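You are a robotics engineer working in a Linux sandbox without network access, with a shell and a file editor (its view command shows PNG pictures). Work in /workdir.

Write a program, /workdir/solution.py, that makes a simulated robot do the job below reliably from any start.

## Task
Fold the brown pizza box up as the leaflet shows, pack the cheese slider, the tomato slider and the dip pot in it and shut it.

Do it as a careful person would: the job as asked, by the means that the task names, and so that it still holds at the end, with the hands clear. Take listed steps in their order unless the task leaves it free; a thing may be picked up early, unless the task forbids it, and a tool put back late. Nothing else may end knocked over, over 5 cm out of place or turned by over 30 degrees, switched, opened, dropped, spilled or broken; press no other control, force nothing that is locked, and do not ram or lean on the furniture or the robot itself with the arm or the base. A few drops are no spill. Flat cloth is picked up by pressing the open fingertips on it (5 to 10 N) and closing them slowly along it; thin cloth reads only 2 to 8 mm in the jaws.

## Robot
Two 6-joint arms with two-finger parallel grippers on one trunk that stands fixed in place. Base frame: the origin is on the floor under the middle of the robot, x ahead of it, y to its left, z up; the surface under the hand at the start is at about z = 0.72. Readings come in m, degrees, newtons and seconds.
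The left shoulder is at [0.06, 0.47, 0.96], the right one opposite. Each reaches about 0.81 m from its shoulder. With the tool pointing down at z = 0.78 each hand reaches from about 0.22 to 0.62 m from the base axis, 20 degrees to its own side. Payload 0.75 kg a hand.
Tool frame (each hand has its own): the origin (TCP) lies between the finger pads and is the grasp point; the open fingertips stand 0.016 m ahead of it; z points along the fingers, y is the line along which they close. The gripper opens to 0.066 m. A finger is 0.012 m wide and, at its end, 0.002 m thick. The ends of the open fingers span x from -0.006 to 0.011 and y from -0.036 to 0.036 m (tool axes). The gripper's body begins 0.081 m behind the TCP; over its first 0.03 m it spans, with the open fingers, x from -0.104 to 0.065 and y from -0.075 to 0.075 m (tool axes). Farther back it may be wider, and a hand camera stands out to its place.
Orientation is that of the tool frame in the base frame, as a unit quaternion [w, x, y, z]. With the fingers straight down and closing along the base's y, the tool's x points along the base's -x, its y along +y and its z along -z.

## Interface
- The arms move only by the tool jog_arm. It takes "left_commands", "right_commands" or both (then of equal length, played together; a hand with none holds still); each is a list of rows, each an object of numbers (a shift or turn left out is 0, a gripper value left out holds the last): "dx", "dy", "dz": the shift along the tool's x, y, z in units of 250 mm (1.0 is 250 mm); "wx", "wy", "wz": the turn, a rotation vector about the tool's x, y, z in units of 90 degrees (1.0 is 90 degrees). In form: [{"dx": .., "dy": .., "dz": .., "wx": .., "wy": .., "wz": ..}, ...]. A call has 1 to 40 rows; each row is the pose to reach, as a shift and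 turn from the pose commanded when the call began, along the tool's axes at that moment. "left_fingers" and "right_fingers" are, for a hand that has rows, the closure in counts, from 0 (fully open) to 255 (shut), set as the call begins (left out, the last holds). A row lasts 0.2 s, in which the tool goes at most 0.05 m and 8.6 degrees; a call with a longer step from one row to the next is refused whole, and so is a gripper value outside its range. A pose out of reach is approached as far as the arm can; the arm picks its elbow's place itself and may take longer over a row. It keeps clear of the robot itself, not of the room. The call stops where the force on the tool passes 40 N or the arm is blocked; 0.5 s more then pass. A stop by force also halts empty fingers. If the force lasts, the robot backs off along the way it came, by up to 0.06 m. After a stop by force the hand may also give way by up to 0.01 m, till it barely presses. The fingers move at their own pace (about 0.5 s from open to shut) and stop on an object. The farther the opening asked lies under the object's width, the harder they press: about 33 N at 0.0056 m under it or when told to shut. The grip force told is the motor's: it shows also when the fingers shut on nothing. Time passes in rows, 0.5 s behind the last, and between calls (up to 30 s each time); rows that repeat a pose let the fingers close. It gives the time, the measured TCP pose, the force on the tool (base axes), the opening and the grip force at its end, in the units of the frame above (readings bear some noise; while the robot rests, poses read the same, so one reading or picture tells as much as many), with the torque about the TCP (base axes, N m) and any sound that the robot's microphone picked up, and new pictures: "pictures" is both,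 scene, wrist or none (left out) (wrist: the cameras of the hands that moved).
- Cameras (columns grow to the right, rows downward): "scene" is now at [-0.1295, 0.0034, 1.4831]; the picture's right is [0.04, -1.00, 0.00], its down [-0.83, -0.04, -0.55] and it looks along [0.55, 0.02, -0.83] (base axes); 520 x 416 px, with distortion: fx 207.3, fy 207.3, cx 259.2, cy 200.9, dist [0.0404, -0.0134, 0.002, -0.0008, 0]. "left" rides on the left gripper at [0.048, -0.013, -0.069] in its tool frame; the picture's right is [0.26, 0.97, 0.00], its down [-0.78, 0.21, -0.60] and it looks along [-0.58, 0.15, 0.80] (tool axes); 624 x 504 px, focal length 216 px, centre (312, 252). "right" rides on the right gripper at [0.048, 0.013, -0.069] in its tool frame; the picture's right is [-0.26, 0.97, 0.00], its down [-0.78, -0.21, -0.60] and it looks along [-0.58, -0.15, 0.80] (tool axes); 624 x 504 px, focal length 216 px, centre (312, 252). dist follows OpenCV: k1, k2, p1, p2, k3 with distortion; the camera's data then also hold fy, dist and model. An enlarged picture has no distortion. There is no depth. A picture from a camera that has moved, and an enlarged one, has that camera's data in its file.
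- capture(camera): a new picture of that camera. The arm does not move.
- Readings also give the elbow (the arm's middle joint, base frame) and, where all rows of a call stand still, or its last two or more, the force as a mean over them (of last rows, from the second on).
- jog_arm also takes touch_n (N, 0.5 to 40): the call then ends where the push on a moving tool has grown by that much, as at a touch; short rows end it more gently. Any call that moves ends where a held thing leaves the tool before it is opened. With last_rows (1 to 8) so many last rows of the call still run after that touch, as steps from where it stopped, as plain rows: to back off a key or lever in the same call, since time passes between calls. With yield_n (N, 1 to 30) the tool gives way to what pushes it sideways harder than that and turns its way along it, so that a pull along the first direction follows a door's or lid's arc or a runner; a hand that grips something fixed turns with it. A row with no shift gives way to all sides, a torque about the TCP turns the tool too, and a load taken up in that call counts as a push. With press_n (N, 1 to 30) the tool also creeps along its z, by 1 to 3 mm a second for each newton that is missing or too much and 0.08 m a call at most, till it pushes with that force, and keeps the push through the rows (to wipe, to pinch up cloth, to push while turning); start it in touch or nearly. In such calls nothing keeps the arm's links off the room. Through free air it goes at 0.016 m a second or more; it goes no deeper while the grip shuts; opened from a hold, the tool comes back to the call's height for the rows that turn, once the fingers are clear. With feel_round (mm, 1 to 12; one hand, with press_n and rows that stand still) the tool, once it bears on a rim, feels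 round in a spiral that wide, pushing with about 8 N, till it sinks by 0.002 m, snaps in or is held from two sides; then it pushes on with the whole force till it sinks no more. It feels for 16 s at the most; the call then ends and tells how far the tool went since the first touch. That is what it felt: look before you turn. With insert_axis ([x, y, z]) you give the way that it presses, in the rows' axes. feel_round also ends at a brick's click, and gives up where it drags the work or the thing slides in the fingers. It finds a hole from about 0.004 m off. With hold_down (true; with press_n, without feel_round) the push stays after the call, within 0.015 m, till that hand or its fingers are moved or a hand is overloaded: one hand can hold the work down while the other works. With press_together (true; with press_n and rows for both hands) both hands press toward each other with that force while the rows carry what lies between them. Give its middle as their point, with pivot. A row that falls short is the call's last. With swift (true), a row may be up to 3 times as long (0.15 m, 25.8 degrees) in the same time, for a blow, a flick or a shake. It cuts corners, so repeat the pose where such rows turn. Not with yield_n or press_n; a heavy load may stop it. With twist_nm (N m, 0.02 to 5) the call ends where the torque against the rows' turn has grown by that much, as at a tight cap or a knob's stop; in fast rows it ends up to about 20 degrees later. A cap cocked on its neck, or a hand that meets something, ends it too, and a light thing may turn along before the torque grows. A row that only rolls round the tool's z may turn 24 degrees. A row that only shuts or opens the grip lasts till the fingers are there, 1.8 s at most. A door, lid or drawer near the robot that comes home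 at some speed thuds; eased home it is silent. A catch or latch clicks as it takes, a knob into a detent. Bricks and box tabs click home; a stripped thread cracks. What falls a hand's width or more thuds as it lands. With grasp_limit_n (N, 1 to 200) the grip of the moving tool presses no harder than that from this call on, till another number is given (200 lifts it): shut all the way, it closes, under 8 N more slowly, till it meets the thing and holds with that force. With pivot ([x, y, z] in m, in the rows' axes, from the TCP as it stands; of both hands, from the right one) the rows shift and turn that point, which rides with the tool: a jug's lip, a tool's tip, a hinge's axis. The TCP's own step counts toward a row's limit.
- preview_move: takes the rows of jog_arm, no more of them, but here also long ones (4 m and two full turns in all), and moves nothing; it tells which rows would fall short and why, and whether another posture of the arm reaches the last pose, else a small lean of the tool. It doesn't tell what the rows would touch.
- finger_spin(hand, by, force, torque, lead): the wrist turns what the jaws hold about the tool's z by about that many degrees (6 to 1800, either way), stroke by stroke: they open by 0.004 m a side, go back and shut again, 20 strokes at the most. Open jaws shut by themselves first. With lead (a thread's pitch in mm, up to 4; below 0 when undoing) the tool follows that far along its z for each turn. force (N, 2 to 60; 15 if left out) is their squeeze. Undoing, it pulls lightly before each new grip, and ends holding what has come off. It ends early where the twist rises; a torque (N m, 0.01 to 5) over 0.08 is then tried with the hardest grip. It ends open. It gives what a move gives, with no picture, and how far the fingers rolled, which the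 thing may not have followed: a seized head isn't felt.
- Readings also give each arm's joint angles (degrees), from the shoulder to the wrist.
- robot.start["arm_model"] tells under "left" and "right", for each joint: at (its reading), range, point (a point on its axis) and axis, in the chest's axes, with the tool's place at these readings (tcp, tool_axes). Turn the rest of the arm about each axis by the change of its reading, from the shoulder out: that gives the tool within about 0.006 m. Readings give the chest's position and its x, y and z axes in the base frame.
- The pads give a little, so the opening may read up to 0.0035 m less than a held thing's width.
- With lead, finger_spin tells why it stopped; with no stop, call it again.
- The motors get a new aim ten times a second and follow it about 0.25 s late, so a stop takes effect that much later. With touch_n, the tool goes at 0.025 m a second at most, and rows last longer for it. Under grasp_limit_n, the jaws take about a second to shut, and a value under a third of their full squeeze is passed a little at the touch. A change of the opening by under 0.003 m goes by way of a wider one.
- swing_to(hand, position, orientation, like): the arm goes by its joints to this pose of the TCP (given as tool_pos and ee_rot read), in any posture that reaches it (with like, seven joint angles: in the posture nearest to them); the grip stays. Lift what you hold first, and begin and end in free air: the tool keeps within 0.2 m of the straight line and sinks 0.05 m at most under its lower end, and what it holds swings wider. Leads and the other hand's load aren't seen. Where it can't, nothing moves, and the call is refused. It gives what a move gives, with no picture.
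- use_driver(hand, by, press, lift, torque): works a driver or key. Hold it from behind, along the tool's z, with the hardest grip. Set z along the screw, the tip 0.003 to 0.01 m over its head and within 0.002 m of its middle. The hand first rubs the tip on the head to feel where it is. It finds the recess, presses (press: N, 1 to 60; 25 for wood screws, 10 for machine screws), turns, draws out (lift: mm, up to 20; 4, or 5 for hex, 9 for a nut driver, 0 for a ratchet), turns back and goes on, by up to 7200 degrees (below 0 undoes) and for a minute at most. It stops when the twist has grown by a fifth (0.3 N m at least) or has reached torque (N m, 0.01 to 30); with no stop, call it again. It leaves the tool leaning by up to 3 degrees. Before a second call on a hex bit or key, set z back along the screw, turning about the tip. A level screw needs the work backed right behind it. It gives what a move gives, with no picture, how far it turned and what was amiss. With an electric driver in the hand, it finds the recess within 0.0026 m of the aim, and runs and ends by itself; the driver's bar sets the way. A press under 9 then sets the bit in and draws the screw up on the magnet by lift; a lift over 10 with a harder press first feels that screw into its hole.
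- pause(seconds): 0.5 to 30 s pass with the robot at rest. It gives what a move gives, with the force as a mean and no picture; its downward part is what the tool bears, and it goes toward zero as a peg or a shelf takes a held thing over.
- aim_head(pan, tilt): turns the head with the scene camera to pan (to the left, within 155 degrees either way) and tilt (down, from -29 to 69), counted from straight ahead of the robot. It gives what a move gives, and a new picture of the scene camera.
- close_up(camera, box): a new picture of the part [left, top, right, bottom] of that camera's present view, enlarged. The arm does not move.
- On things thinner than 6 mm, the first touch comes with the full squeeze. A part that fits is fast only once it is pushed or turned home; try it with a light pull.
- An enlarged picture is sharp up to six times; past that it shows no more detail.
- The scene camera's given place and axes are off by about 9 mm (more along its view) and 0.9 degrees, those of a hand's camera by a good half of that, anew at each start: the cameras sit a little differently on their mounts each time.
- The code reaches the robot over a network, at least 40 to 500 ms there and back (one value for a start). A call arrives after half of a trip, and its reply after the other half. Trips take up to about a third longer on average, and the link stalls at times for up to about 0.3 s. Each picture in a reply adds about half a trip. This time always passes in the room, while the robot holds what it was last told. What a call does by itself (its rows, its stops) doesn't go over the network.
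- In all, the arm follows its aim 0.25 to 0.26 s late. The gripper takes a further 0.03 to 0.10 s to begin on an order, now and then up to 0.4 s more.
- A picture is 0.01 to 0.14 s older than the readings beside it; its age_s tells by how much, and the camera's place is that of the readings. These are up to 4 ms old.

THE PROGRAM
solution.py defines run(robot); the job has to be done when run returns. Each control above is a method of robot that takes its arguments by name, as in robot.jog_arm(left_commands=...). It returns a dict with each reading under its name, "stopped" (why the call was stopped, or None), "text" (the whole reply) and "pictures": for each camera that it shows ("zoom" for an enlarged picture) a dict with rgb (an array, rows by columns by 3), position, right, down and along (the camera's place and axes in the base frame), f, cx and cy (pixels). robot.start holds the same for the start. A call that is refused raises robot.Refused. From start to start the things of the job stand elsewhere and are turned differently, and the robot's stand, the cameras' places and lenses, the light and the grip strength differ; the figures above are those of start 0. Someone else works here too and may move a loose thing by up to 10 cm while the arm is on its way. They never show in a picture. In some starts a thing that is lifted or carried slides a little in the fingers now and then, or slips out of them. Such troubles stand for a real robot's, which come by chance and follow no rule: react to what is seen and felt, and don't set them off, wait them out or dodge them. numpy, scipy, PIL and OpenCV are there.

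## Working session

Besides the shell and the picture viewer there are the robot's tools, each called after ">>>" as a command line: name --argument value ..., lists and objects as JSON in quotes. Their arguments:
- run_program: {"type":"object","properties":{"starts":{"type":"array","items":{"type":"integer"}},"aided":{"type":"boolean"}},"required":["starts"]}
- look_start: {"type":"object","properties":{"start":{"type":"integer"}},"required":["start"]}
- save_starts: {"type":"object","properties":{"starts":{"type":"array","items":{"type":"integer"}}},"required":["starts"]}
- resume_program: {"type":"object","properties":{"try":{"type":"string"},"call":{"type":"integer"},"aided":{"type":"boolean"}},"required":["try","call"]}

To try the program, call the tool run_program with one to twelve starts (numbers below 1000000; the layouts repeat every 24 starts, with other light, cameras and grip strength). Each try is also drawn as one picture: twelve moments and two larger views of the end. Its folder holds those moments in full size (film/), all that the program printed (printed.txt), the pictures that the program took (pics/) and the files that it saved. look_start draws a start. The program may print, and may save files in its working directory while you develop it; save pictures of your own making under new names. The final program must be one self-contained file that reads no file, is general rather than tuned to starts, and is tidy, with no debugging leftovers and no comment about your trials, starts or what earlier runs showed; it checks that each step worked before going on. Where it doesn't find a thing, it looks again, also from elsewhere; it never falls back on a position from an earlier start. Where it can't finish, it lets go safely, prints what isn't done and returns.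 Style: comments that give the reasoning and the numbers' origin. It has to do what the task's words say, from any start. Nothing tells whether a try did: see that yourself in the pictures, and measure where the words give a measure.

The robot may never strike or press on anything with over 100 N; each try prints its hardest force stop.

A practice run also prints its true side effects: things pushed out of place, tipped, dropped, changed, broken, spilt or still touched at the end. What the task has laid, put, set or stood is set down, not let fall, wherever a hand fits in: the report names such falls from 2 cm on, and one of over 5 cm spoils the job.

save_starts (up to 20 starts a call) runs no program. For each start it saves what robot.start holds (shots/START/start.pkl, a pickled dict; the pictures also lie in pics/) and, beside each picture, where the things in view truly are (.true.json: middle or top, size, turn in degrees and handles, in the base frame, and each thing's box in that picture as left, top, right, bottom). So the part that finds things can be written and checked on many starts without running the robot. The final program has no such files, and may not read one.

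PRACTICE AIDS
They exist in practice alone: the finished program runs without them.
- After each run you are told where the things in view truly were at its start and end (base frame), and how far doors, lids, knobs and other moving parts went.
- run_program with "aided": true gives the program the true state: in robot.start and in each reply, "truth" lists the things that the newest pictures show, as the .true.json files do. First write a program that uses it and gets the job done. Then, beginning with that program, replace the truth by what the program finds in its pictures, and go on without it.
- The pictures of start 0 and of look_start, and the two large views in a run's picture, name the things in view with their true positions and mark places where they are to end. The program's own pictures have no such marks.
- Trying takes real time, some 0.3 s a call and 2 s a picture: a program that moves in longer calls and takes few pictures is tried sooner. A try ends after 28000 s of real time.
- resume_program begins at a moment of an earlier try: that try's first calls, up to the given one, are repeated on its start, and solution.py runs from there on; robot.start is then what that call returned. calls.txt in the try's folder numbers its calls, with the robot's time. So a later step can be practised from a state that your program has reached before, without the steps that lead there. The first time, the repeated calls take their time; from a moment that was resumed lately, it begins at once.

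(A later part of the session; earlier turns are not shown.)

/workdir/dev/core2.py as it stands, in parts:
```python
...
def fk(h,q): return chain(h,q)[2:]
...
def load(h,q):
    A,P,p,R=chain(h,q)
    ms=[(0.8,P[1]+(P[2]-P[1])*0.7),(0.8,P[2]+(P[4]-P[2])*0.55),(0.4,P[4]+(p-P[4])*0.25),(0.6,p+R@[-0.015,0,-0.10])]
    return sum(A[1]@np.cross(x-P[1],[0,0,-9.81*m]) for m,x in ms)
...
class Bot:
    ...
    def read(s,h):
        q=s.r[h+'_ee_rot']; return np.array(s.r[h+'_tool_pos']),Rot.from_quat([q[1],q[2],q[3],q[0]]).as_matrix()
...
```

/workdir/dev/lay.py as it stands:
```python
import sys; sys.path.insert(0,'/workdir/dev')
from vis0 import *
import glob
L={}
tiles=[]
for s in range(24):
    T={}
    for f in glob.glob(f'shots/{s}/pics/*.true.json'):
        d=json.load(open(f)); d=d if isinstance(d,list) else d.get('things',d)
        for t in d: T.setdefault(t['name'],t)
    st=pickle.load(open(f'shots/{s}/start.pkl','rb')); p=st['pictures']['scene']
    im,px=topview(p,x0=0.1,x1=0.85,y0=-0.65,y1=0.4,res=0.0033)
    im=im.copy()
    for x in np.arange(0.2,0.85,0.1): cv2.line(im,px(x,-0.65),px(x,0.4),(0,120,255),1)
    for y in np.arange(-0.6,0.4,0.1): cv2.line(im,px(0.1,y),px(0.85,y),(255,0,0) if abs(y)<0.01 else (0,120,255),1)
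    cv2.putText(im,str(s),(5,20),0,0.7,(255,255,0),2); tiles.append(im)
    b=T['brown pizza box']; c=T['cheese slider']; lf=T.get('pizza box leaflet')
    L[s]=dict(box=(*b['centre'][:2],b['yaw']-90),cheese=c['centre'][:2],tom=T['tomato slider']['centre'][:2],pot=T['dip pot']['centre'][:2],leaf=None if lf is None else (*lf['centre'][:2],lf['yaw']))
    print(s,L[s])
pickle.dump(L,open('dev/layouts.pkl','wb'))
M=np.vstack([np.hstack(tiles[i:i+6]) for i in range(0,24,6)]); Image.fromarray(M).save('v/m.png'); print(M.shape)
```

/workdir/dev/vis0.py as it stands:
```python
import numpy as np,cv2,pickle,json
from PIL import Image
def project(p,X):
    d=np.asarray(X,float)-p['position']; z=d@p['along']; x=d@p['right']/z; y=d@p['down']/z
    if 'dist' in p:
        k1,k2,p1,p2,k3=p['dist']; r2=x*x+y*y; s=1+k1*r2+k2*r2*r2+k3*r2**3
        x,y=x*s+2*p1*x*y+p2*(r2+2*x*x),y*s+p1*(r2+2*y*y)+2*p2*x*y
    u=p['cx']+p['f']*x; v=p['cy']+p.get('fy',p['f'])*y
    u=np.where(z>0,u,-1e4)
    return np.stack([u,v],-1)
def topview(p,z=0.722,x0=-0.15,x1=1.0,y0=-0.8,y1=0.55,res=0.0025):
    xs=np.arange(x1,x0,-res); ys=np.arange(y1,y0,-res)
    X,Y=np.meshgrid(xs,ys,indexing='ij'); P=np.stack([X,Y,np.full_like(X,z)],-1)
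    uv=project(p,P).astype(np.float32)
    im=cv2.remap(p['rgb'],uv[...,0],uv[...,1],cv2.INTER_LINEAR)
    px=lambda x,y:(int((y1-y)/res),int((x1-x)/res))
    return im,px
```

View /workdir/v/m.png

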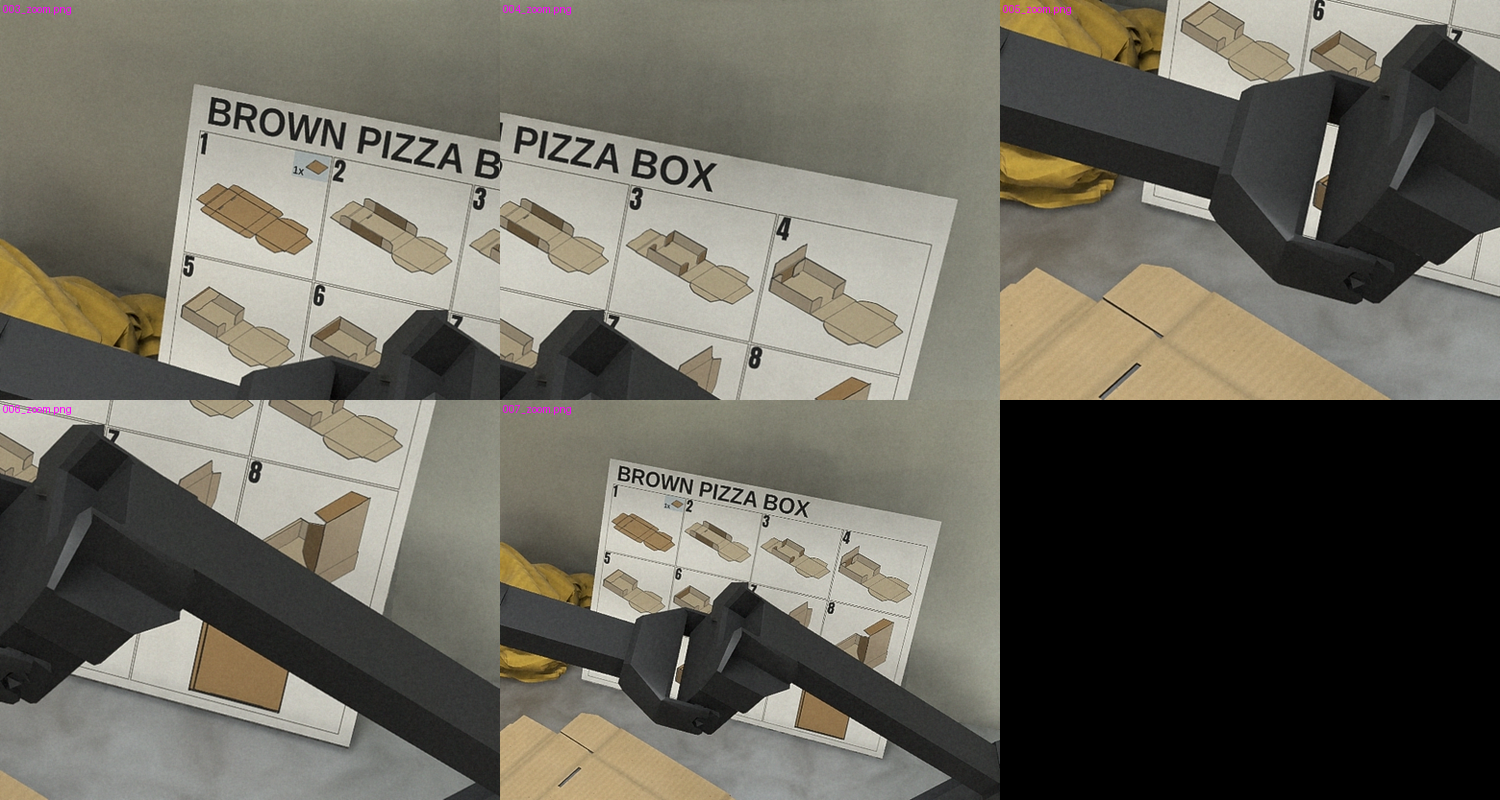

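```bash
cd /workdir; python3 dev/lay.py > /tmp/lay.txt; python3 - <<'E'
import pickle,numpy as np,glob,json
L=pickle.load(open('dev/layouts.pkl','rb'))
for s,l in L.items():
    T={}
    for f in glob.glob(f'shots/{s}/pics/*.true.json'):
        for t in json.load(open(f))['things']: T.setdefault(t['name'],t)
    ab=lambda p:np.round([(p[0]+p[1])/2**.5*1000,(p[0]-p[1])/2**.5*1000]).astype(int)
    tr=T.get('order tray'); lf=T.get('pizza box leaflet')
    print(s,'box',np.round(l['box'],3),ab(l['box']),'items',ab(l['cheese']),ab(l['tom']),ab(l['pot']),'tray',tr and (tr['yaw'],),'leaf',lf and (ab(lf['centre']),lf['yaw']))
print([ (k,v) for k,v in T.items() if 'box ' not in k or 'leaf' in k])
E
```

```text
0 box [ 0.306 -0.245 52.   ] [ 43 390] items [390 405] [403 318] [377 493] tray (36.0,) leaf (array([-67, 691]), -138.0)
1 box [ 0.288 -0.219 59.   ] [ 49 359] items [450 313] [363 325] [537 300] tray (143.0,) leaf (array([-73, 648]), -131.0)
2 box [ 0.398 -0.127 45.   ] [192 371] items [535 307] [544 220] [526 395] tray (39.0,) leaf None
3 box [ 0.334 -0.15  20.   ] [130 342] items [547 298] [501 224] [593 374] tray (77.0,) leaf None
4 box [ 0.33  -0.225 12.   ] [ 74 392] items [484 358] [396 368] [571 349] tray (141.0,) leaf (array([ -4, 702]), -140.0)
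5 box [ 0.385 -0.107 43.   ] [197 348] items [535 294] [543 206] [527 381] tray None leaf None
6 box [ 0.314 -0.227 41.   ] [ 62 383] items [472 309] [384 322] [559 296] tray (143.0,) leaf None
7 box [ 0.337 -0.239 51.   ] [ 69 407] items [378 309] [400 223] [357 394] tray None leaf (array([-57, 665]), -133.0)
8 box [ 0.366 -0.165 23.   ] [142 375] items [521 381] [433 387] [610 375] tray None leaf (array([ 34, 697]), -139.0)
9 box [ 0.315 -0.225 43.   ] [ 64 382] items [446 291] [521 245] [371 337] tray (-14.0,) leaf (array([-54, 694]), -132.0)
10 box [ 0.413 -0.24  29.   ] [122 462] items [478 253] [566 250] [390 256] tray (-43.0,) leaf None
11 box [ 0.292 -0.18  70.   ] [ 79 334] items [439 342] [508 287] [371 397] tray (-6.0,) leaf None
12 box [ 0.381 -0.203 33.   ] [126 413] items [486 294] [407 332] [566 258] tray None leaf (array([-23, 704]), -132.0)
13 box [ 0.405 -0.178 37.   ] [161 412] items [554 305] [639 281] [469 329] tray None leaf None
14 box [ 0.328 -0.164 50.   ] [116 348] items [538 351] [623 329] [453 373] tray None leaf (array([ 47, 687]), -132.0)
15 box [ 0.373 -0.154 40.   ] [155 373] items [561 276] [641 239] [482 315] tray None leaf None
16 box [ 0.426 -0.197 39.   ] [162 441] items [568 316] [651 289] [484 343] tray None leaf None
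17 box [ 0.284 -0.236 14.   ] [ 34 368] items [395 296] [433 375] [356 218] tray (-109.0,) leaf (array([-50, 719]), -132.0)
18 box [ 0.352 -0.179 20.   ] [122 375] items [549 317] [626 358] [470 276] tray None leaf (array([ 37, 663]), -135.0)
19 box [ 0.352 -0.226 11.   ] [ 89 409] items [449 245] [535 225] [363 266] tray (-32.0,) leaf None
20 box [ 0.327 -0.247 24.   ] [ 57 406] items [447 393] [535 392] [359 393] tray (-45.0,) leaf (array([-63, 698]), -141.0)
21 box [ 0.322 -0.229 13.   ] [ 66 390] items [451 279] [377 326] [526 232] tray (167.0,) leaf None
22 box [ 0.286 -0.218 42.   ] [ 48 356] items [422 285] [491 340] [354 230] tray (-84.0,) leaf (array([-60, 685]), -143.0)
23 box [ 0.355 -0.229 45.   ] [ 89 413] items [436 326] [385 397] [488 255] tray (-171.0,) leaf (array([-60, 665]), -137.0)
[('brown pizza box', {'name': 'brown pizza box', 'centre': [0.355, -0.229, 0.721], 'size': [0.193, 0.183, 0.003], 'yaw': 135.0, 'tilt': 0, 'foot_top_z': [0.72, 0.723], 'box': [278, 157, 355, 221]}), ('cheese slider', {'name': 'cheese slider', 'centre': [0.539, 0.078, 0.745], 'size': [0.055, 0.055, 0.042], 'yaw': -171.0, 'tilt': 0, 'foot_top_z': [0.724, 0.766], 'box': [217, 138, 234, 155]}), ('tomato slider', {'name': 'tomato slider', 'centre': [0.553, -0.009, 0.745], 'size': [0.055, 0.055, 0.042], 'yaw': -131.0, 'tilt': 0, 'foot_top_z': [0.724, 0.766], 'box': [241, 134, 257, 151]}), ('dip pot', {'name': 'dip pot', 'centre': [0.525, 0.165, 0.738], 'size': [0.052, 0.052, 0.028], 'yaw': -171.0, 'tilt': 0, 'foot_top_z': [0.724, 0.752], 'box': [193, 142, 208, 158]}), ('pizza box leaflet', {'name': 'pizza box leaflet', 'centre': [0.428, -0.513, 0.853], 'size': [0.42, 0.193, 0.265], 'yaw': -137.0, 'tilt': 0, 'foot_top_z': [0.72, 0.985], 'box': [329, 82, 529, 217]}), ('order tray',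 {'name': 'order tray', 'centre': [0.539, 0.078, 0.724], 'size': [0.1, 0.27, 0.009], 'yaw': -171.0, 'tilt': 0, 'foot_top_z': [0.72, 0.729], 'box': [187, 133, 264, 166]})]
```

View /workdir/v/m.png

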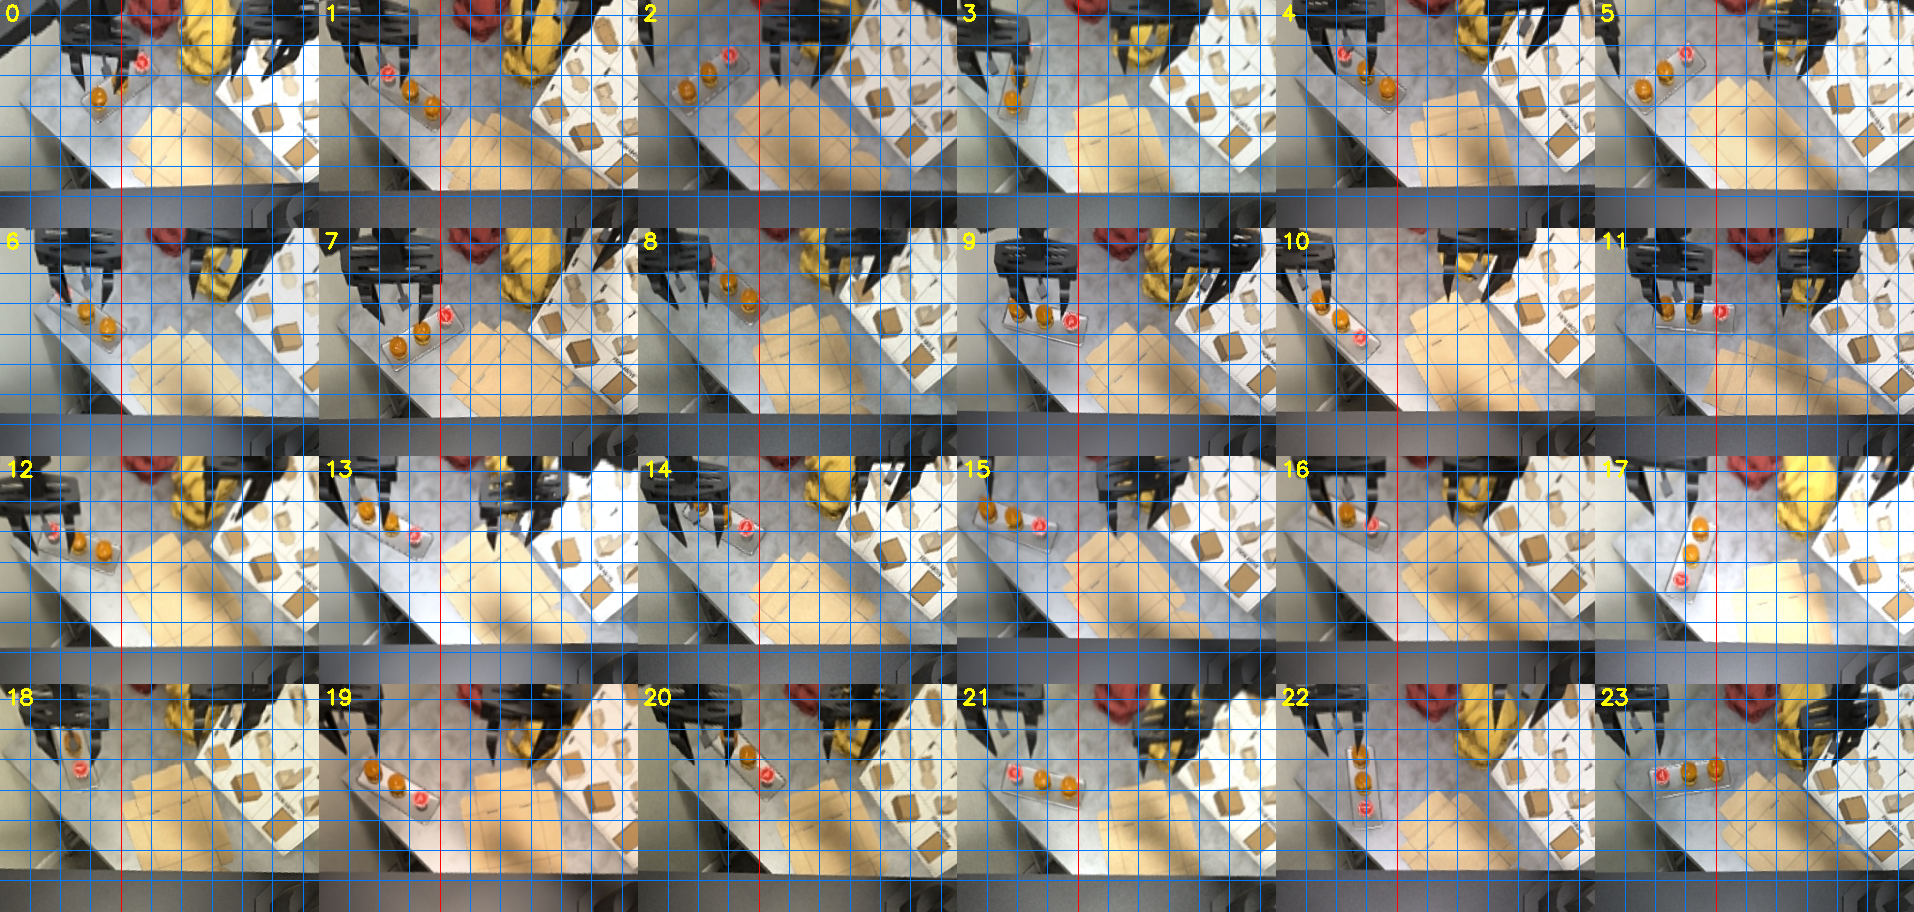

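```bash
cd /workdir; grep -v '^   |' runs/019_start5/log.txt | cut -c1-170; grep '^   |' runs/0*/log.txt | cut -d'|' -f2 | sed 's/^ [0-9]* //' | cut -c1-200 | sed 's/[-0-9.]\+/N/g' | sort | uniq -c | sort -rn | head; python3 - <<'E'
import pickle
s=pickle.load(open('shots/1/start.pkl','rb'))
print(s.keys()); print({k:(v if k!='rgb' else v.shape) for k,v in s['pictures']['scene'].items()}); print({k:(v if k!='rgb' else v.shape) for k,v in s['pictures']['left'].items()})
E
cat dev/vis0.py dev/e3.py; cat runs/003_start8/pics/003_zoom.json
```

```text
37  r tip [  0.6 -50.3   6.9] err [ 0.6 -0.3  1.4] F [-5.7  1.   4.8] gap 0.0
38  r tip [  1.3 -50.4   6.4] err [ 1.3 -0.4  0.9] F [-1.6 -5.9 22.8] gap 0.0
    T 41 [0.383, -0.108, 0.721] 43.0 0 RS=16
42  l tip [ 0.9 98.7 50.5] err [ 0.9 -0.8  1. ] F [2.6 8.7 3.3] gap 0.0
    T 42 [0.384, -0.109, 0.721] 44.0 0 RS=90
STATE up call 42
43 top 115 l tip [ 2.2 74.6 44. ] err [ 2.2 -6.   1.4] F [1.8 9.1 2.1] gap 0.0
    T 43 [0.384, -0.109, 0.721] 44.0 0 RS=119
44 back 55 l tip [  0.2 121.4  37.6] err [ 0.2 -2.8  1.8] F [-1.5 -5.3 -2.1] gap 0.0
    T 44 [0.384, -0.109, 0.721] 44.0 0 RS=66
45 top 115 l tip [ 4.  74.2 45.2] err [ 4.  -6.5  2.5] F [1.2 8.1 1.7] gap 0.0
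    T 45 [0.384, -0.109, 0.721] 44.0 0 RS=119
47 back 55 l tip [  0.8 121.4  37.5] err [ 0.8 -2.8  1.7] F [-1.8 -5.2 -2.4] gap 0.0
    T 47 [0.384, -0.109, 0.721] 44.0 0 RS=71
48 top 135 l tip [ 3.9 61.4 36.3] err [ 3.9 -6.1  1.5] F [2.4 8.5 5.3] gap 0.0
    T 48 [0.383, -0.109, 0.721] 44.0 0 RBE=-4 RFE=-4 RS=137
49 back 65 l tip [  0.2 115.4  41.2] err [ 0.2 -2.4  1.1] F [-2.  -5.4 -3.7] gap 0.0
    T 49 [0.383, -0.109, 0.721] 44.0 0 RBE=-1 RFE=-1 RS=76
50 top 155 l tip [ 4.3 55.1 27.9] err [ 4.3 -2.8  5.1] F [ 2.  13.2 14.5] gap 0.0
    T 50 [0.383, -0.109, 0.721] 44.0 0 RBE=-32 RFE=-32 RS=149
51 back 75 l tip [  1.2 107.9  44.4] err [ 1.2 -2.9  1.2] F [-1.5 -6.  -2.1] gap 0.0
    T 51 [0.383, -0.109, 0.721] 44.0 0 RBE=-19 RFE=-19 RS=83
52 top 175 l tip [ 6.1 49.6 17.8] err [ 6.1 -3.3  9.5] F [ 5.5 19.3 22.5] gap 0.0
    T 52 [0.383, -0.109, 0.721] 44.0 0 RBE=-79 RFE=-79 RS=162
53 back 85 l tip [  0.2 100.1  47. ] err [ 0.2 -3.3  1.9] F [-1.8 -5.5 -1.8] gap 0.0
    T 53 [0.383, -0.109, 0.721] 44.0 0 RBE=-39 RFE=-39 RS=90
    T 55 [0.383, -0.108, 0.721] 44.0 0 RBE=-39 RFE=-39 RS=90
     13 stops so far: N, the hardest at N N
      2 left hand out of reach, approached as far as the arm can: row N (row N: the arm would meet the robot's body; short by N m and N degrees)
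      1 stopped in row N (right hand): the force on the tool passed its limit at N N (the readings are from after the stop); the commanded pose is now the measured one
      1 stopped in row N (right hand): the force on the tool changed by as much as was asked; the commanded pose now lies on the row's line, as far along as the tool got
      1 stopped in row N (left hand): the force on the tool passed its limit at N N (the readings are from after the stop); the commanded pose is now the measured one
dict_keys(['stopped', 'text', 't', 'left_tool_pos', 'left_ee_rot', 'left_wrist_force', 'left_moment', 'left_finger_gap', 'left_grip_force', 'left_joint angles', 'left_elbow', 'right_tool_pos', 'right_ee_rot', 'right_wrist_force', 'right_moment', 'right_finger_gap', 'right_grip_force', 'right_joint angles', 'right_elbow', 'chest position', 'chest axes', 'head pan, tilt', 'pictures', 'arm_model'])
{'position': array([-0.1373,  0.0052,  1.4757]), 'right': array([ 0.0747, -0.9972,  0.    ]), 'down': array([-0.8826, -0.0661, -0.4654]), 'along': array([ 0.4641,  0.0347, -0.8851]), 'f': 211.9, 'cx': 259.2, 'cy': 200.9, 'fy': 211.9, 'dist': array([ 0.0404, -0.0134,  0.002 , -0.0008,  0.    ]), 'model': 'radial', 'age_s': 0.018, 'rgb': (416, 520, 3)}
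{'position': array([0.2868, 0.1043, 1.0685]), 'right': array([-0.2531,  0.9672,  0.0201]), 'down': array([0.7848, 0.1931, 0.5889]), 'along': array([ 0.5656,  0.1649, -0.8079]), 'f': 216.3, 'cx': 312.0, 'cy': 252.0, 'age_s': 0.017, 'rgb': (504, 624, 3)}
import numpy as np,cv2,pickle,json
from PIL import Image
def project(p,X):
    d=np.asarray(X,float)-p['position']; z=d@p['along']; x=d@p['right']/z; y=d@p['down']/z
    if 'dist' in p:
        k1,k2,p1,p2,k3=p['dist']; r2=x*x+y*y; s=1+k1*r2+k2*r2*r2+k3*r2**3
        x,y=x*s+2*p1*x*y+p2*(r2+2*x*x),y*s+p1*(r2+2*y*y)+2*p2*x*y
    u=p['cx']+p['f']*x; v=p['cy']+p.get('fy',p['f'])*y
    u=np.where(z>0,u,-1e4)
    return np.stack([u,v],-1)
def topview(p,z=0.722,x0=-0.15,x1=1.0,y0=-0.8,y1=0.55,res=0.0025):
    xs=np.arange(x1,x0,-res); ys=np.arange(y1,y0,-res)
    X,Y=np.meshgrid(xs,ys,indexing='ij'); P=np.stack([X,Y,np.full_like(X,z)],-1)
    uv=project(p,P).astype(np.float32)
    im=cv2.remap(p['rgb'],uv[...,0],uv[...,1],cv2.INTER_LINEAR)
    px=lambda x,y:(int((y1-y)/res),int((x1-x)/res))
    return im,px
def run(robot):
    b=Bot(robot); log=[]
    b.go('right',np.array(b.cmd['right'][0])+[0,0,0.08],DOWN)
    b.go('right',[0.25,-0.5,1.08],DOWN)
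    robot.aim_head(pan=10,tilt=25)
    cam=robot.capture(camera='scene')['pictures']['scene']
    p=np.array([0.42,0.05,1.25])
    view=unit(p-cam['position']); z=unit(np.cross(view,[0,0,1])); up=np.cross(z,view)
    for y in(view,-up):
      for f in(0,255):
        R=frame(z,y)
        for k in range(2): b.go('left',p,R,hold=5,fingers=f)
        b.show('left')
        pt,Rt=b.pose('left')
        for back,w in((0.06,100),(0.02,44)):
            d=pt-Rt[:,2]*back-cam['position']
            u,v=cam['cx']+cam['f']*d@cam['right']/(d@cam['along']), cam['cy']+cam['f']*d@cam['down']/(d@cam['along'])
            w=w*0.6 if w>50 else w
            r=robot.close_up(camera='scene',box=[int(u-w),int(v-w*0.8),int(u+w),int(v+w*0.8)])
            log.append((pt,Rt,r['pictures']['zoom']))
    pickle.dump(log,open('log.pkl','wb'))
{"position": [-0.1288, -0.0452, 1.4998], "right": [-0.5006, -0.8657, 0.0], "down": [-0.6132, 0.3546, -0.7059], "along": [0.6111, -0.3533, -0.7083], "f": 1489.9, "cx": 403.8, "cy": 494.3, "age_s": 0.113}
```

```bash
mkdir -p /workdir/src && cd /workdir/src && cat > a_head.py <<'E'
"""Fold the pizza box, pack it and shut it.

Lengths are in mm, forces in N; hinge angles and leans are in degrees, joint angles in radians.
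"""
from collections import namedtuple

import cv2
import numpy as np
from scipy.ndimage import map_coordinates
from scipy.optimize import least_squares
from scipy.spatial.transform import Rotation

TABLE = 720.0
UP = np.array([0.0, 0.0, 1.0])
NO_FORCE = np.zeros(3)


class GiveUp(Exception):
    """A step cannot be finished."""


# ---------------------------------------------------------------- geometry

def norm(v):
    return np.linalg.norm(v, axis=-1)


def unit(v):
    v = np.asarray(v, float)
    return v / norm(v)[..., None]


def cos(degrees):
    return np.cos(np.radians(degrees))


def sin(degrees):
    return np.sin(np.radians(degrees))


def rot(axis, angle):
    """Rotations about the x, y or z axis (0, 1, 2) by any array of angles."""
    R = np.zeros(np.shape(angle) + (3, 3))
    i, j = (axis + 1) % 3, (axis + 2) % 3
    R[..., axis, axis] = 1
    R[..., i, i] = R[..., j, j] = np.cos(angle)
    R[..., j, i] = np.sin(angle)
    R[..., i, j] = -np.sin(angle)
    return R


def turn(vector):
    return cv2.Rodrigues(np.asarray(vector, float))[0]


def turn_vector(R):
    return Rotation.from_matrix(R).as_rotvec()


def frame(z, y):
    """Axes with this z, and with y as near to the given one as it can be."""
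    z = unit(z)
    y = unit(y - z * np.sum(y * z, axis=-1, keepdims=True))
    return np.stack([np.cross(y, z), y, z], axis=-1)


def polygon_sides(corners):
    """Outward normals and offsets of a convex polygon's sides."""
    run = np.roll(corners, -1, axis=0) - corners
    normals = unit(np.c_[run[:, 1], -run[:, 0]])
    normals *= np.sign(np.sum(normals * (corners - corners.mean(0)), axis=1))[:, None]
    return normals, np.sum(normals * corners, axis=1)


class Slab:
    """A convex polygon with a thickness, lying on the x-y plane of the axes R at t."""

    def __init__(self, corners, thickness, R=np.eye(3), t=np.zeros(3), sides=None):
        self.corners, self.thickness, self.R, self.t = np.asarray(corners, float), thickness, R, t
        self.normals, self.offsets = sides or polygon_sides(self.corners)

    def world(self, points):
        return np.asarray(points, float) @ self.R.T + self.t

    def distance(self, points):
        p = (points - self.t) @ self.R
        aside = (p[..., :2] @ self.normals.T - self.offsets).max(-1)
        above = abs(p[..., 2] - self.thickness / 2) - self.thickness / 2
        outside = np.hypot(np.maximum(aside, 0), np.maximum(above, 0))
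        return outside + np.minimum(np.maximum(aside, above), 0)

    def range_along(self, eye, rays):
        """How far along each ray the slab's middle plane is hit; inf for a miss."""
        o, d = (eye - self.t) @ self.R, rays @ self.R
        s = (self.thickness / 2 - o[2]) / np.where(abs(d[:, 2]) < 1e-9, 1e-9, d[:, 2])
        aside = ((o[:2] + d[:, :2] * s[:, None]) @ self.normals.T - self.offsets).max(-1)
        return np.where((s > 0) & (aside < 0), s, np.inf)


def rectangle(x0, x1, y0, y1):
    return [(x0, y0), (x1, y0), (x1, y1), (x0, y1)]


E
cat > b_box.py <<'E'
# ---------------------------------------------------------------- the box
# The flat blank, measured in pictures of it: u runs from the middle of the base to the front wall,
# v to the left of that. A '+' or '-' in a panel's name is the sign of its v.

CARD = 3.0
Panel = namedtuple('Panel', 'parent hinge outward reach corners')


def mirrored(half):
    return half + [(u, -v) for u, v in reversed(half)]


def make_panels():
    panels = {
        'base': Panel(None, None, None, 0, rectangle(-91.7, 91.5, -96.5, 96.5)),
        'front wall': Panel('base', (91.5, 0), (1, 0), 55.0, rectangle(91.5, 146.5, -98, 98)),
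        'wall top': Panel('front wall', (146.5, 0), (1, 0), 6.8, rectangle(146.5, 153.3, -94, 94)),
        'inner wall': Panel('wall top', (153.3, 0), (1, 0), 51.5, rectangle(153.3, 204.8, -94, 94)),
        'back wall': Panel('base', (-91.7, 0), (-1, 0), 55.2, rectangle(-146.9, -91.7, -98, 98)),
        'lid': Panel('back wall', (-146.9, 0), (-1, 0), 172.9, rectangle(-319.8, -146.9, -92, 92)),
        'flap': Panel('lid', (-319.8, 0), (-1, 0), 47.2, mirrored([(-319.8, 88), (-367, 78)])),
    }
    for s, tag in ((1, '+'), (-1, '-')):
        panels['side' + tag] = Panel('base', (0, s * 96.5), (0, s), 55.2,
                                     rectangle(-88.2, 88.2, s * 96.5, s * 151.7))
        for e, end in ((1, 'front'), (-1, 'back')):
            ear = [(88.2, 99), (147, 99), (147, 140), (129, 150.2), (88.2, 150.2)]
            panels[f'{end} ear{tag}'] = Panel('side' + tag, (e * 88.2, s * 124.6), (e, 0), 58.8,
                                              [(e * u, s * v) for u, v in ear])
        wing = [(-150, 92), (-158, 108), (-172, 121), (-204, 135.6), (-292, 135.6), (-312, 92)]
        panels['wing' + tag] = Panel('lid', (-248, s * 92), (0, s), 43.6, [(u, s * v) for u, v in wing])
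    return panels


PANELS = make_panels()
SIDES = {name: polygon_sides(np.array(p.corners, float)) for name, p in PANELS.items()}


class Crease(namedtuple('Crease', 'middle out up along')):
    """A crease in the room: its panel starts out along 'out' and folds toward 'up'."""

    def radial(self, angle):
        return self.out * cos(angle) + self.up * sin(angle)

    def normal(self, angle):
        return self.radial(angle + 90)

    def point(self, angle, radius, along=0.0):
        """A point on the panel's outer face."""
        return self.middle + self.radial(angle) * radius - self.normal(angle) * CARD / 2 + self.along * along


class Box:
    """Where the box is: x, y and heading of the blank, the panel that lies on the table, all hinge angles."""

    def __init__(self, place, ground='base', angles=None):
        self.place = np.array(place, float)
        self.ground = ground
        self.angles = dict.fromkeys(PANELS, 0.0) | (angles or {})
        flat = {'base': (np.eye(3), np.zeros(3))}
        for name, panel in PANELS.items():
            if panel.parent:
                hinge = np.r_[panel.hinge, CARD / 2]
                fold = turn(np.array([panel.outward[1], -panel.outward[0], 0]) * np.radians(self.angles[name]))
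                R, t = flat[panel.parent]
                flat[name] = R @ fold, t + R @ (hinge - fold @ hinge)
        R0 = rot(2, np.radians(self.place[2])) @ flat[ground][0].T
        t0 = np.r_[self.place[:2], TABLE] - R0 @ flat[ground][1]
        self.slabs = {name: Slab(PANELS[name].corners, CARD, R0 @ R, t0 + R0 @ t, SIDES[name])
                      for name, (R, t) in flat.items()}

    def folded(self, angles):
        return Box(self.place, self.ground, self.angles | angles)

    def moved(self, place):
        return Box(place, self.ground, self.angles)

    def at(self, u, v, height=CARD, panel=None):
        return self.slabs[panel or self.ground].world([u, v, height])

    def axes(self, panel=None):
        """The u, v and inward directions of a panel."""
        return self.slabs[panel or self.ground].R.T

    def crease(self, name):
        panel = PANELS[name]
        parent = self.slabs[panel.parent]
        out, up = parent.R[:, :2] @ panel.outward, parent.R[:, 2]
        return Crease(parent.world(np.r_[panel.hinge, CARD / 2]), out, up, np.cross(up, out))

    def solids(self, *but):
        return [slab for name, slab in self.slabs.items() if name not in but]


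E
cat > c_arm.py <<'E'
# ---------------------------------------------------------------- the arms
# Link lengths and joint ranges are those of robot.start['arm_model'].

UPPER_ARM = np.array([59.55, 0.0, 300.0])
FOREARM, HAND = 300.0, 199.7
TOOL_IN_WRIST = np.array([[0.0, 0, 1], [0, 1, 0], [-1, 0, 0]])
JOINT_AXES = (2, 1, 1, 0, 1, 0)
# The elbow is kept off full stretch and the wrist off straight, where small moves need big joint turns.
JOINT_RANGE = np.radians([[-170, 170], [-100, 68], [14, 172], [-170, 170], [14, 120], [-170, 170]])
TIP = np.array([3.3, 0.0, 15.5])     # between the fingers' ends, in the tool frame
FULL_GAP = 66.0

# The joints are springs (N m a radian) with friction: a fixed part (N m) and a share of the load.
# Fitted to how far the readings trail the commands, free and pressing.
STIFFNESS = np.array([65.0, 270, 230, 45, 60, 15])
DRY_FRICTION = np.array([0.32, 0.1, 0.3, 0.08, 0.08, 0.07])
LOAD_FRICTION = 0.36

# The hand as balls (x, y, z, radius) in the tool frame: rail, both cameras, motor and wrist.
HAND_BALLS = np.array(
    [(x, y, -86, 16) for x in (-21, 9) for y in (-60, -36, -12, 12, 36, 60)]
    + [(53, 13, -83, 15), (53, -13, -83, 15), (34, 0, -92, 16), (-58, 0, -106, 22), (-88, 0, -117, 31),
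       (0, 22, -120, 30), (0, -22, -120, 30), (0, 0, -160, 35), (0, 0, -200, 36)], float)
# One finger likewise, y counted from its end's inner face; the first ball is the part that does the touching.
FINGER_BALLS = np.array([(2.7, 3, 8, 5), (1.7, 6.5, -5, 8), (0.6, 10, -19, 11), (-0.5, 14, -34, 14),
                         (-1.6, 17, -50, 16), (-1.6, 17, -66, 16)], float)
FINGER_COUNT = 2 * len(FINGER_BALLS)
RADII = np.r_[np.repeat(FINGER_BALLS[:, 3], 2), HAND_BALLS[:, 3], [32] * 6, [40] * 4]

# The plate that carries both shoulders overhangs the table; measured in the scene picture.
PLATE = Slab(rectangle(-250, 170, -600, 600), 35, t=np.array([0, 0, 798.0]))
TABLE_TOP = Slab(rectangle(-2000, 2000, -2000, 2000), 500, t=np.array([0, 0, TABLE - 500]))

Way = namedtuple('Way', 'tip R force step', defaults=(NO_FORCE, 10.0))


def chain(shoulder, q):
    """For any array of postures: joint axes, points on them, the tip and the tool's axes."""
    R = np.broadcast_to(np.eye(3), q.shape[:-1] + (3, 3))
    p = np.broadcast_to(shoulder, q.shape[:-1] + (3,))
    axes, points = [], []
    links = {1: UPPER_ARM, 2: np.array([FOREARM, 0, 0]), 5: np.array([HAND, 0, 0])}
    for j, axis in enumerate(JOINT_AXES):
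        axes.append(R[..., axis])
        points.append(p)
        R = R @ rot(axis, q[..., j] - (np.pi / 2 if j == 2 else 0))
        if j in links:
            p = p + R @ links[j]
    R = R @ TOOL_IN_WRIST
    return np.stack(axes, -2), np.stack(points, -2), p + R @ TIP, R


def finger_counts(gap):
    """Closure counts for an opening; the linkage is slightly curved."""
    return int(round(np.interp(gap, [0, 24, 45, FULL_GAP], [255, 160, 80, 0])))


class Arm:
    """One arm. Postures are true joint angles: the readings plus the offsets found by calibration."""

    def __init__(self, name):
        side = 1 if name == 'left' else -1
        self.name = name
        self.shoulder = np.array([60.0, 470.0 * side, 960.0])
        self.signs = np.array([-1, 1, 1, -1, 1, -1]) if side > 0 else np.ones(6)
        self.offsets = np.zeros(6)
        self.mount_error = np.zeros(6)
        self.q = self.read = self.sent = self.mount = None     # aim, reading, last command, camera place
        self.sliding = np.zeros(6)                             # which way each joint's friction was last taken up
        self.force = NO_FORCE
        self.gap = FULL_GAP

    def pose(self, q=None):
        return chain(self.shoulder, self.q if q is None else q)[2:]

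    def measured(self):
        return self.read + self.offsets

    def solve(self, tip, R):
        """The elbow-up, wrist-down posture for any array of poses; nan where out of reach."""
        wrist_R = R @ TOOL_IN_WRIST.T
        w = tip - R @ TIP - wrist_R[..., 0] * HAND - self.shoulder
        r, d = np.hypot(w[..., 0], w[..., 1]), norm(w)
        upper, crank = norm(UPPER_ARM), np.arctan2(UPPER_ARM[0], UPPER_ARM[2])
        c = (upper ** 2 + d ** 2 - FOREARM ** 2) / (2 * upper * d)
        raised = np.pi / 2 - np.arctan2(w[..., 2], r) - np.arccos(np.where(abs(c) < 1, c, np.nan))
        q0, q1 = np.arctan2(w[..., 1], w[..., 0]), raised - crank
        q2 = np.arctan2(r - upper * np.sin(raised), w[..., 2] - upper * np.cos(raised)) - q1
        M = np.swapaxes(rot(2, q0) @ rot(1, q1 + q2 - np.pi / 2), -1, -2) @ wrist_R
        return np.stack([q0, q1, q2, np.arctan2(M[..., 1, 0], -M[..., 2, 0]),
                         np.arccos(np.clip(M[..., 0, 0], -1, 1)), np.arctan2(M[..., 0, 1], M[..., 0, 2])], -1)

    def balls(self, q=None, gap=None):
        """Centres of the balls that cover fingers, hand, forearm and upper arm."""
        _, points, tip, R = chain(self.shoulder, self.q if q is None else q)
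        fingers = np.repeat(FINGER_BALLS[:, :3], 2, axis=0)
        fingers[:, 1] += (self.gap if gap is None else gap) / 2
        fingers[1::2, 1] *= -1
        hand = (np.r_[fingers, HAND_BALLS[:, :3]] - TIP) @ np.swapaxes(R, -1, -2) + tip[..., None, :]
        shoulder, elbow, wrist = (points[..., j, None, :] for j in (1, 2, 4))
        return np.concatenate([hand, wrist + (elbow - wrist) * np.linspace(1 / 6, 1, 6)[:, None],
                               elbow + (shoulder - elbow) * np.linspace(0.15, 0.6, 4)[:, None]], -2)

    def command_for(self, q, force):
        """The TCP pose to command so that the soft joints come to rest at q, pushing with that force."""
        axes, points, tip, R = chain(self.shoulder, q)
        elbow, wrist = points[2], points[4]
        masses = ((1, 0.8, points[1] + (elbow - points[1]) * 0.7), (2, 0.8, elbow + (wrist - elbow) * 0.55),
                  (4, 0.4, wrist + (tip - wrist) * 0.23), (5, 0.6, tip + R @ [-18, 0, -115]))
        weight = sum(np.cross(axes, (at - points) / 1000) @ UP * 9.81 * kg * (np.arange(6) <= last)
                     for last, kg, at in masses)
        push = np.cross(axes, (tip - points) / 1000) @ force
        friction = DRY_FRICTION + LOAD_FRICTION * abs(weight + push)
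        # What the robot's own weight compensation leaves over grows with the shoulder's load.
        load = -weight[1]
        sag = np.radians([0, -0.15 * (load - 6), 0.08 * (load - 7), 0.3, -0.1 * (load - 7), -0.2])
        tip, R = self.pose(q - self.offsets + sag + (push + friction * self.sliding) / STIFFNESS)
        return tip - R @ TIP, R


def joint_room(q):
    """Degrees left to the nearest end of a joint's range."""
    room = np.degrees(np.minimum(q - JOINT_RANGE[:, 0], JOINT_RANGE[:, 1] - q).min(-1))
    return np.nan_to_num(room, nan=-99)


def clearance(balls, solids, skip=0):
    """Least distance from the balls, but for the first 'skip', to any of the solids."""
    least = np.full(balls.shape[:-2], 999.0)
    for solid in solids:
        least = np.minimum(least, (solid.distance(balls[..., skip:, :]) - RADII[skip:]).min(-1))
    return least


def arm_to_arm(a, b):
    squares = (a ** 2).sum(-1)[..., :, None] + (b ** 2).sum(-1)[..., None, :] - 2 * a @ np.swapaxes(b, -1, -2)
    return (np.sqrt(np.maximum(squares, 0)) - RADII[:, None] - RADII).min((-1, -2))


E
cd /workdir; python3 - <<'E'
import pickle,numpy as np,glob,sys
sys.path.insert(0,'dev')
exec(open('src/a_head.py').read()+open('src/b_box.py').read()+open('src/c_arm.py').read())
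import core2
np.set_printoptions(precision=2,suppress=True,linewidth=160)
a=Arm('left'); 
for q in np.radians([[-60,20,80,10,60,30],[-50,50,30,-20,70,-100],[-30,-10,100,0,80,0]]):
    p,R=a.pose(q); p2,R2=core2.fk('left',q); print(p-R@TIP-p2*1000,abs(R-R2).max(),np.degrees(a.solve(p,R)-q).round(3))
    axes, points, tip, R = chain(a.shoulder, q)
    elbow, wrist = points[2], points[4]
    masses = ((1, 0.8, points[1] + (elbow - points[1]) * 0.7), (2, 0.8, elbow + (wrist - elbow) * 0.55),(4, 0.4, wrist + (tip - wrist) * 0.23), (5, 0.6, tip + R @ [-18, 0, -115]))
    weight = sum(np.cross(axes, (at - points) / 1000) @ UP * 9.81 * kg * (np.arange(6) <= last) for last, kg, at in masses)
    print(weight,core2.load('left',q),np.degrees((DRY_FRICTION+LOAD_FRICTION*abs(weight))/STIFFNESS),np.degrees(core2.friction('left',q)[0]))
E
```

```text
[0. 0. 0.] 0.0 [ 0.  0. -0.  0.  0.  0.]
[ 0.   -8.18 -4.51  0.07 -0.33 -0.03] 8.184483192721462 [0.28 0.65 0.48 0.13 0.19 0.3 ] [0.28 0.7  0.38 0.15 0.14 0.27]
[0. 0. 0.] 0.0 [ 0. -0.  0. -0. -0.  0.]
[  0.   -10.76  -4.55  -0.17  -0.36   0.04] 10.755778749956425 [0.28 0.84 0.48 0.18 0.2  0.32] [0.28 0.91 0.38 0.15 0.14 0.27]
[-0.  0.  0.] 0.0 [-0.  0. -0.  0.  0. -0.]
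[ 0.   -4.61 -4.46 -0.   -0.22 -0.  ] 4.6124526553631915 [0.28 0.37 0.47 0.1  0.15 0.27] [0.28 0.39 0.38 0.15 0.14 0.27]
```

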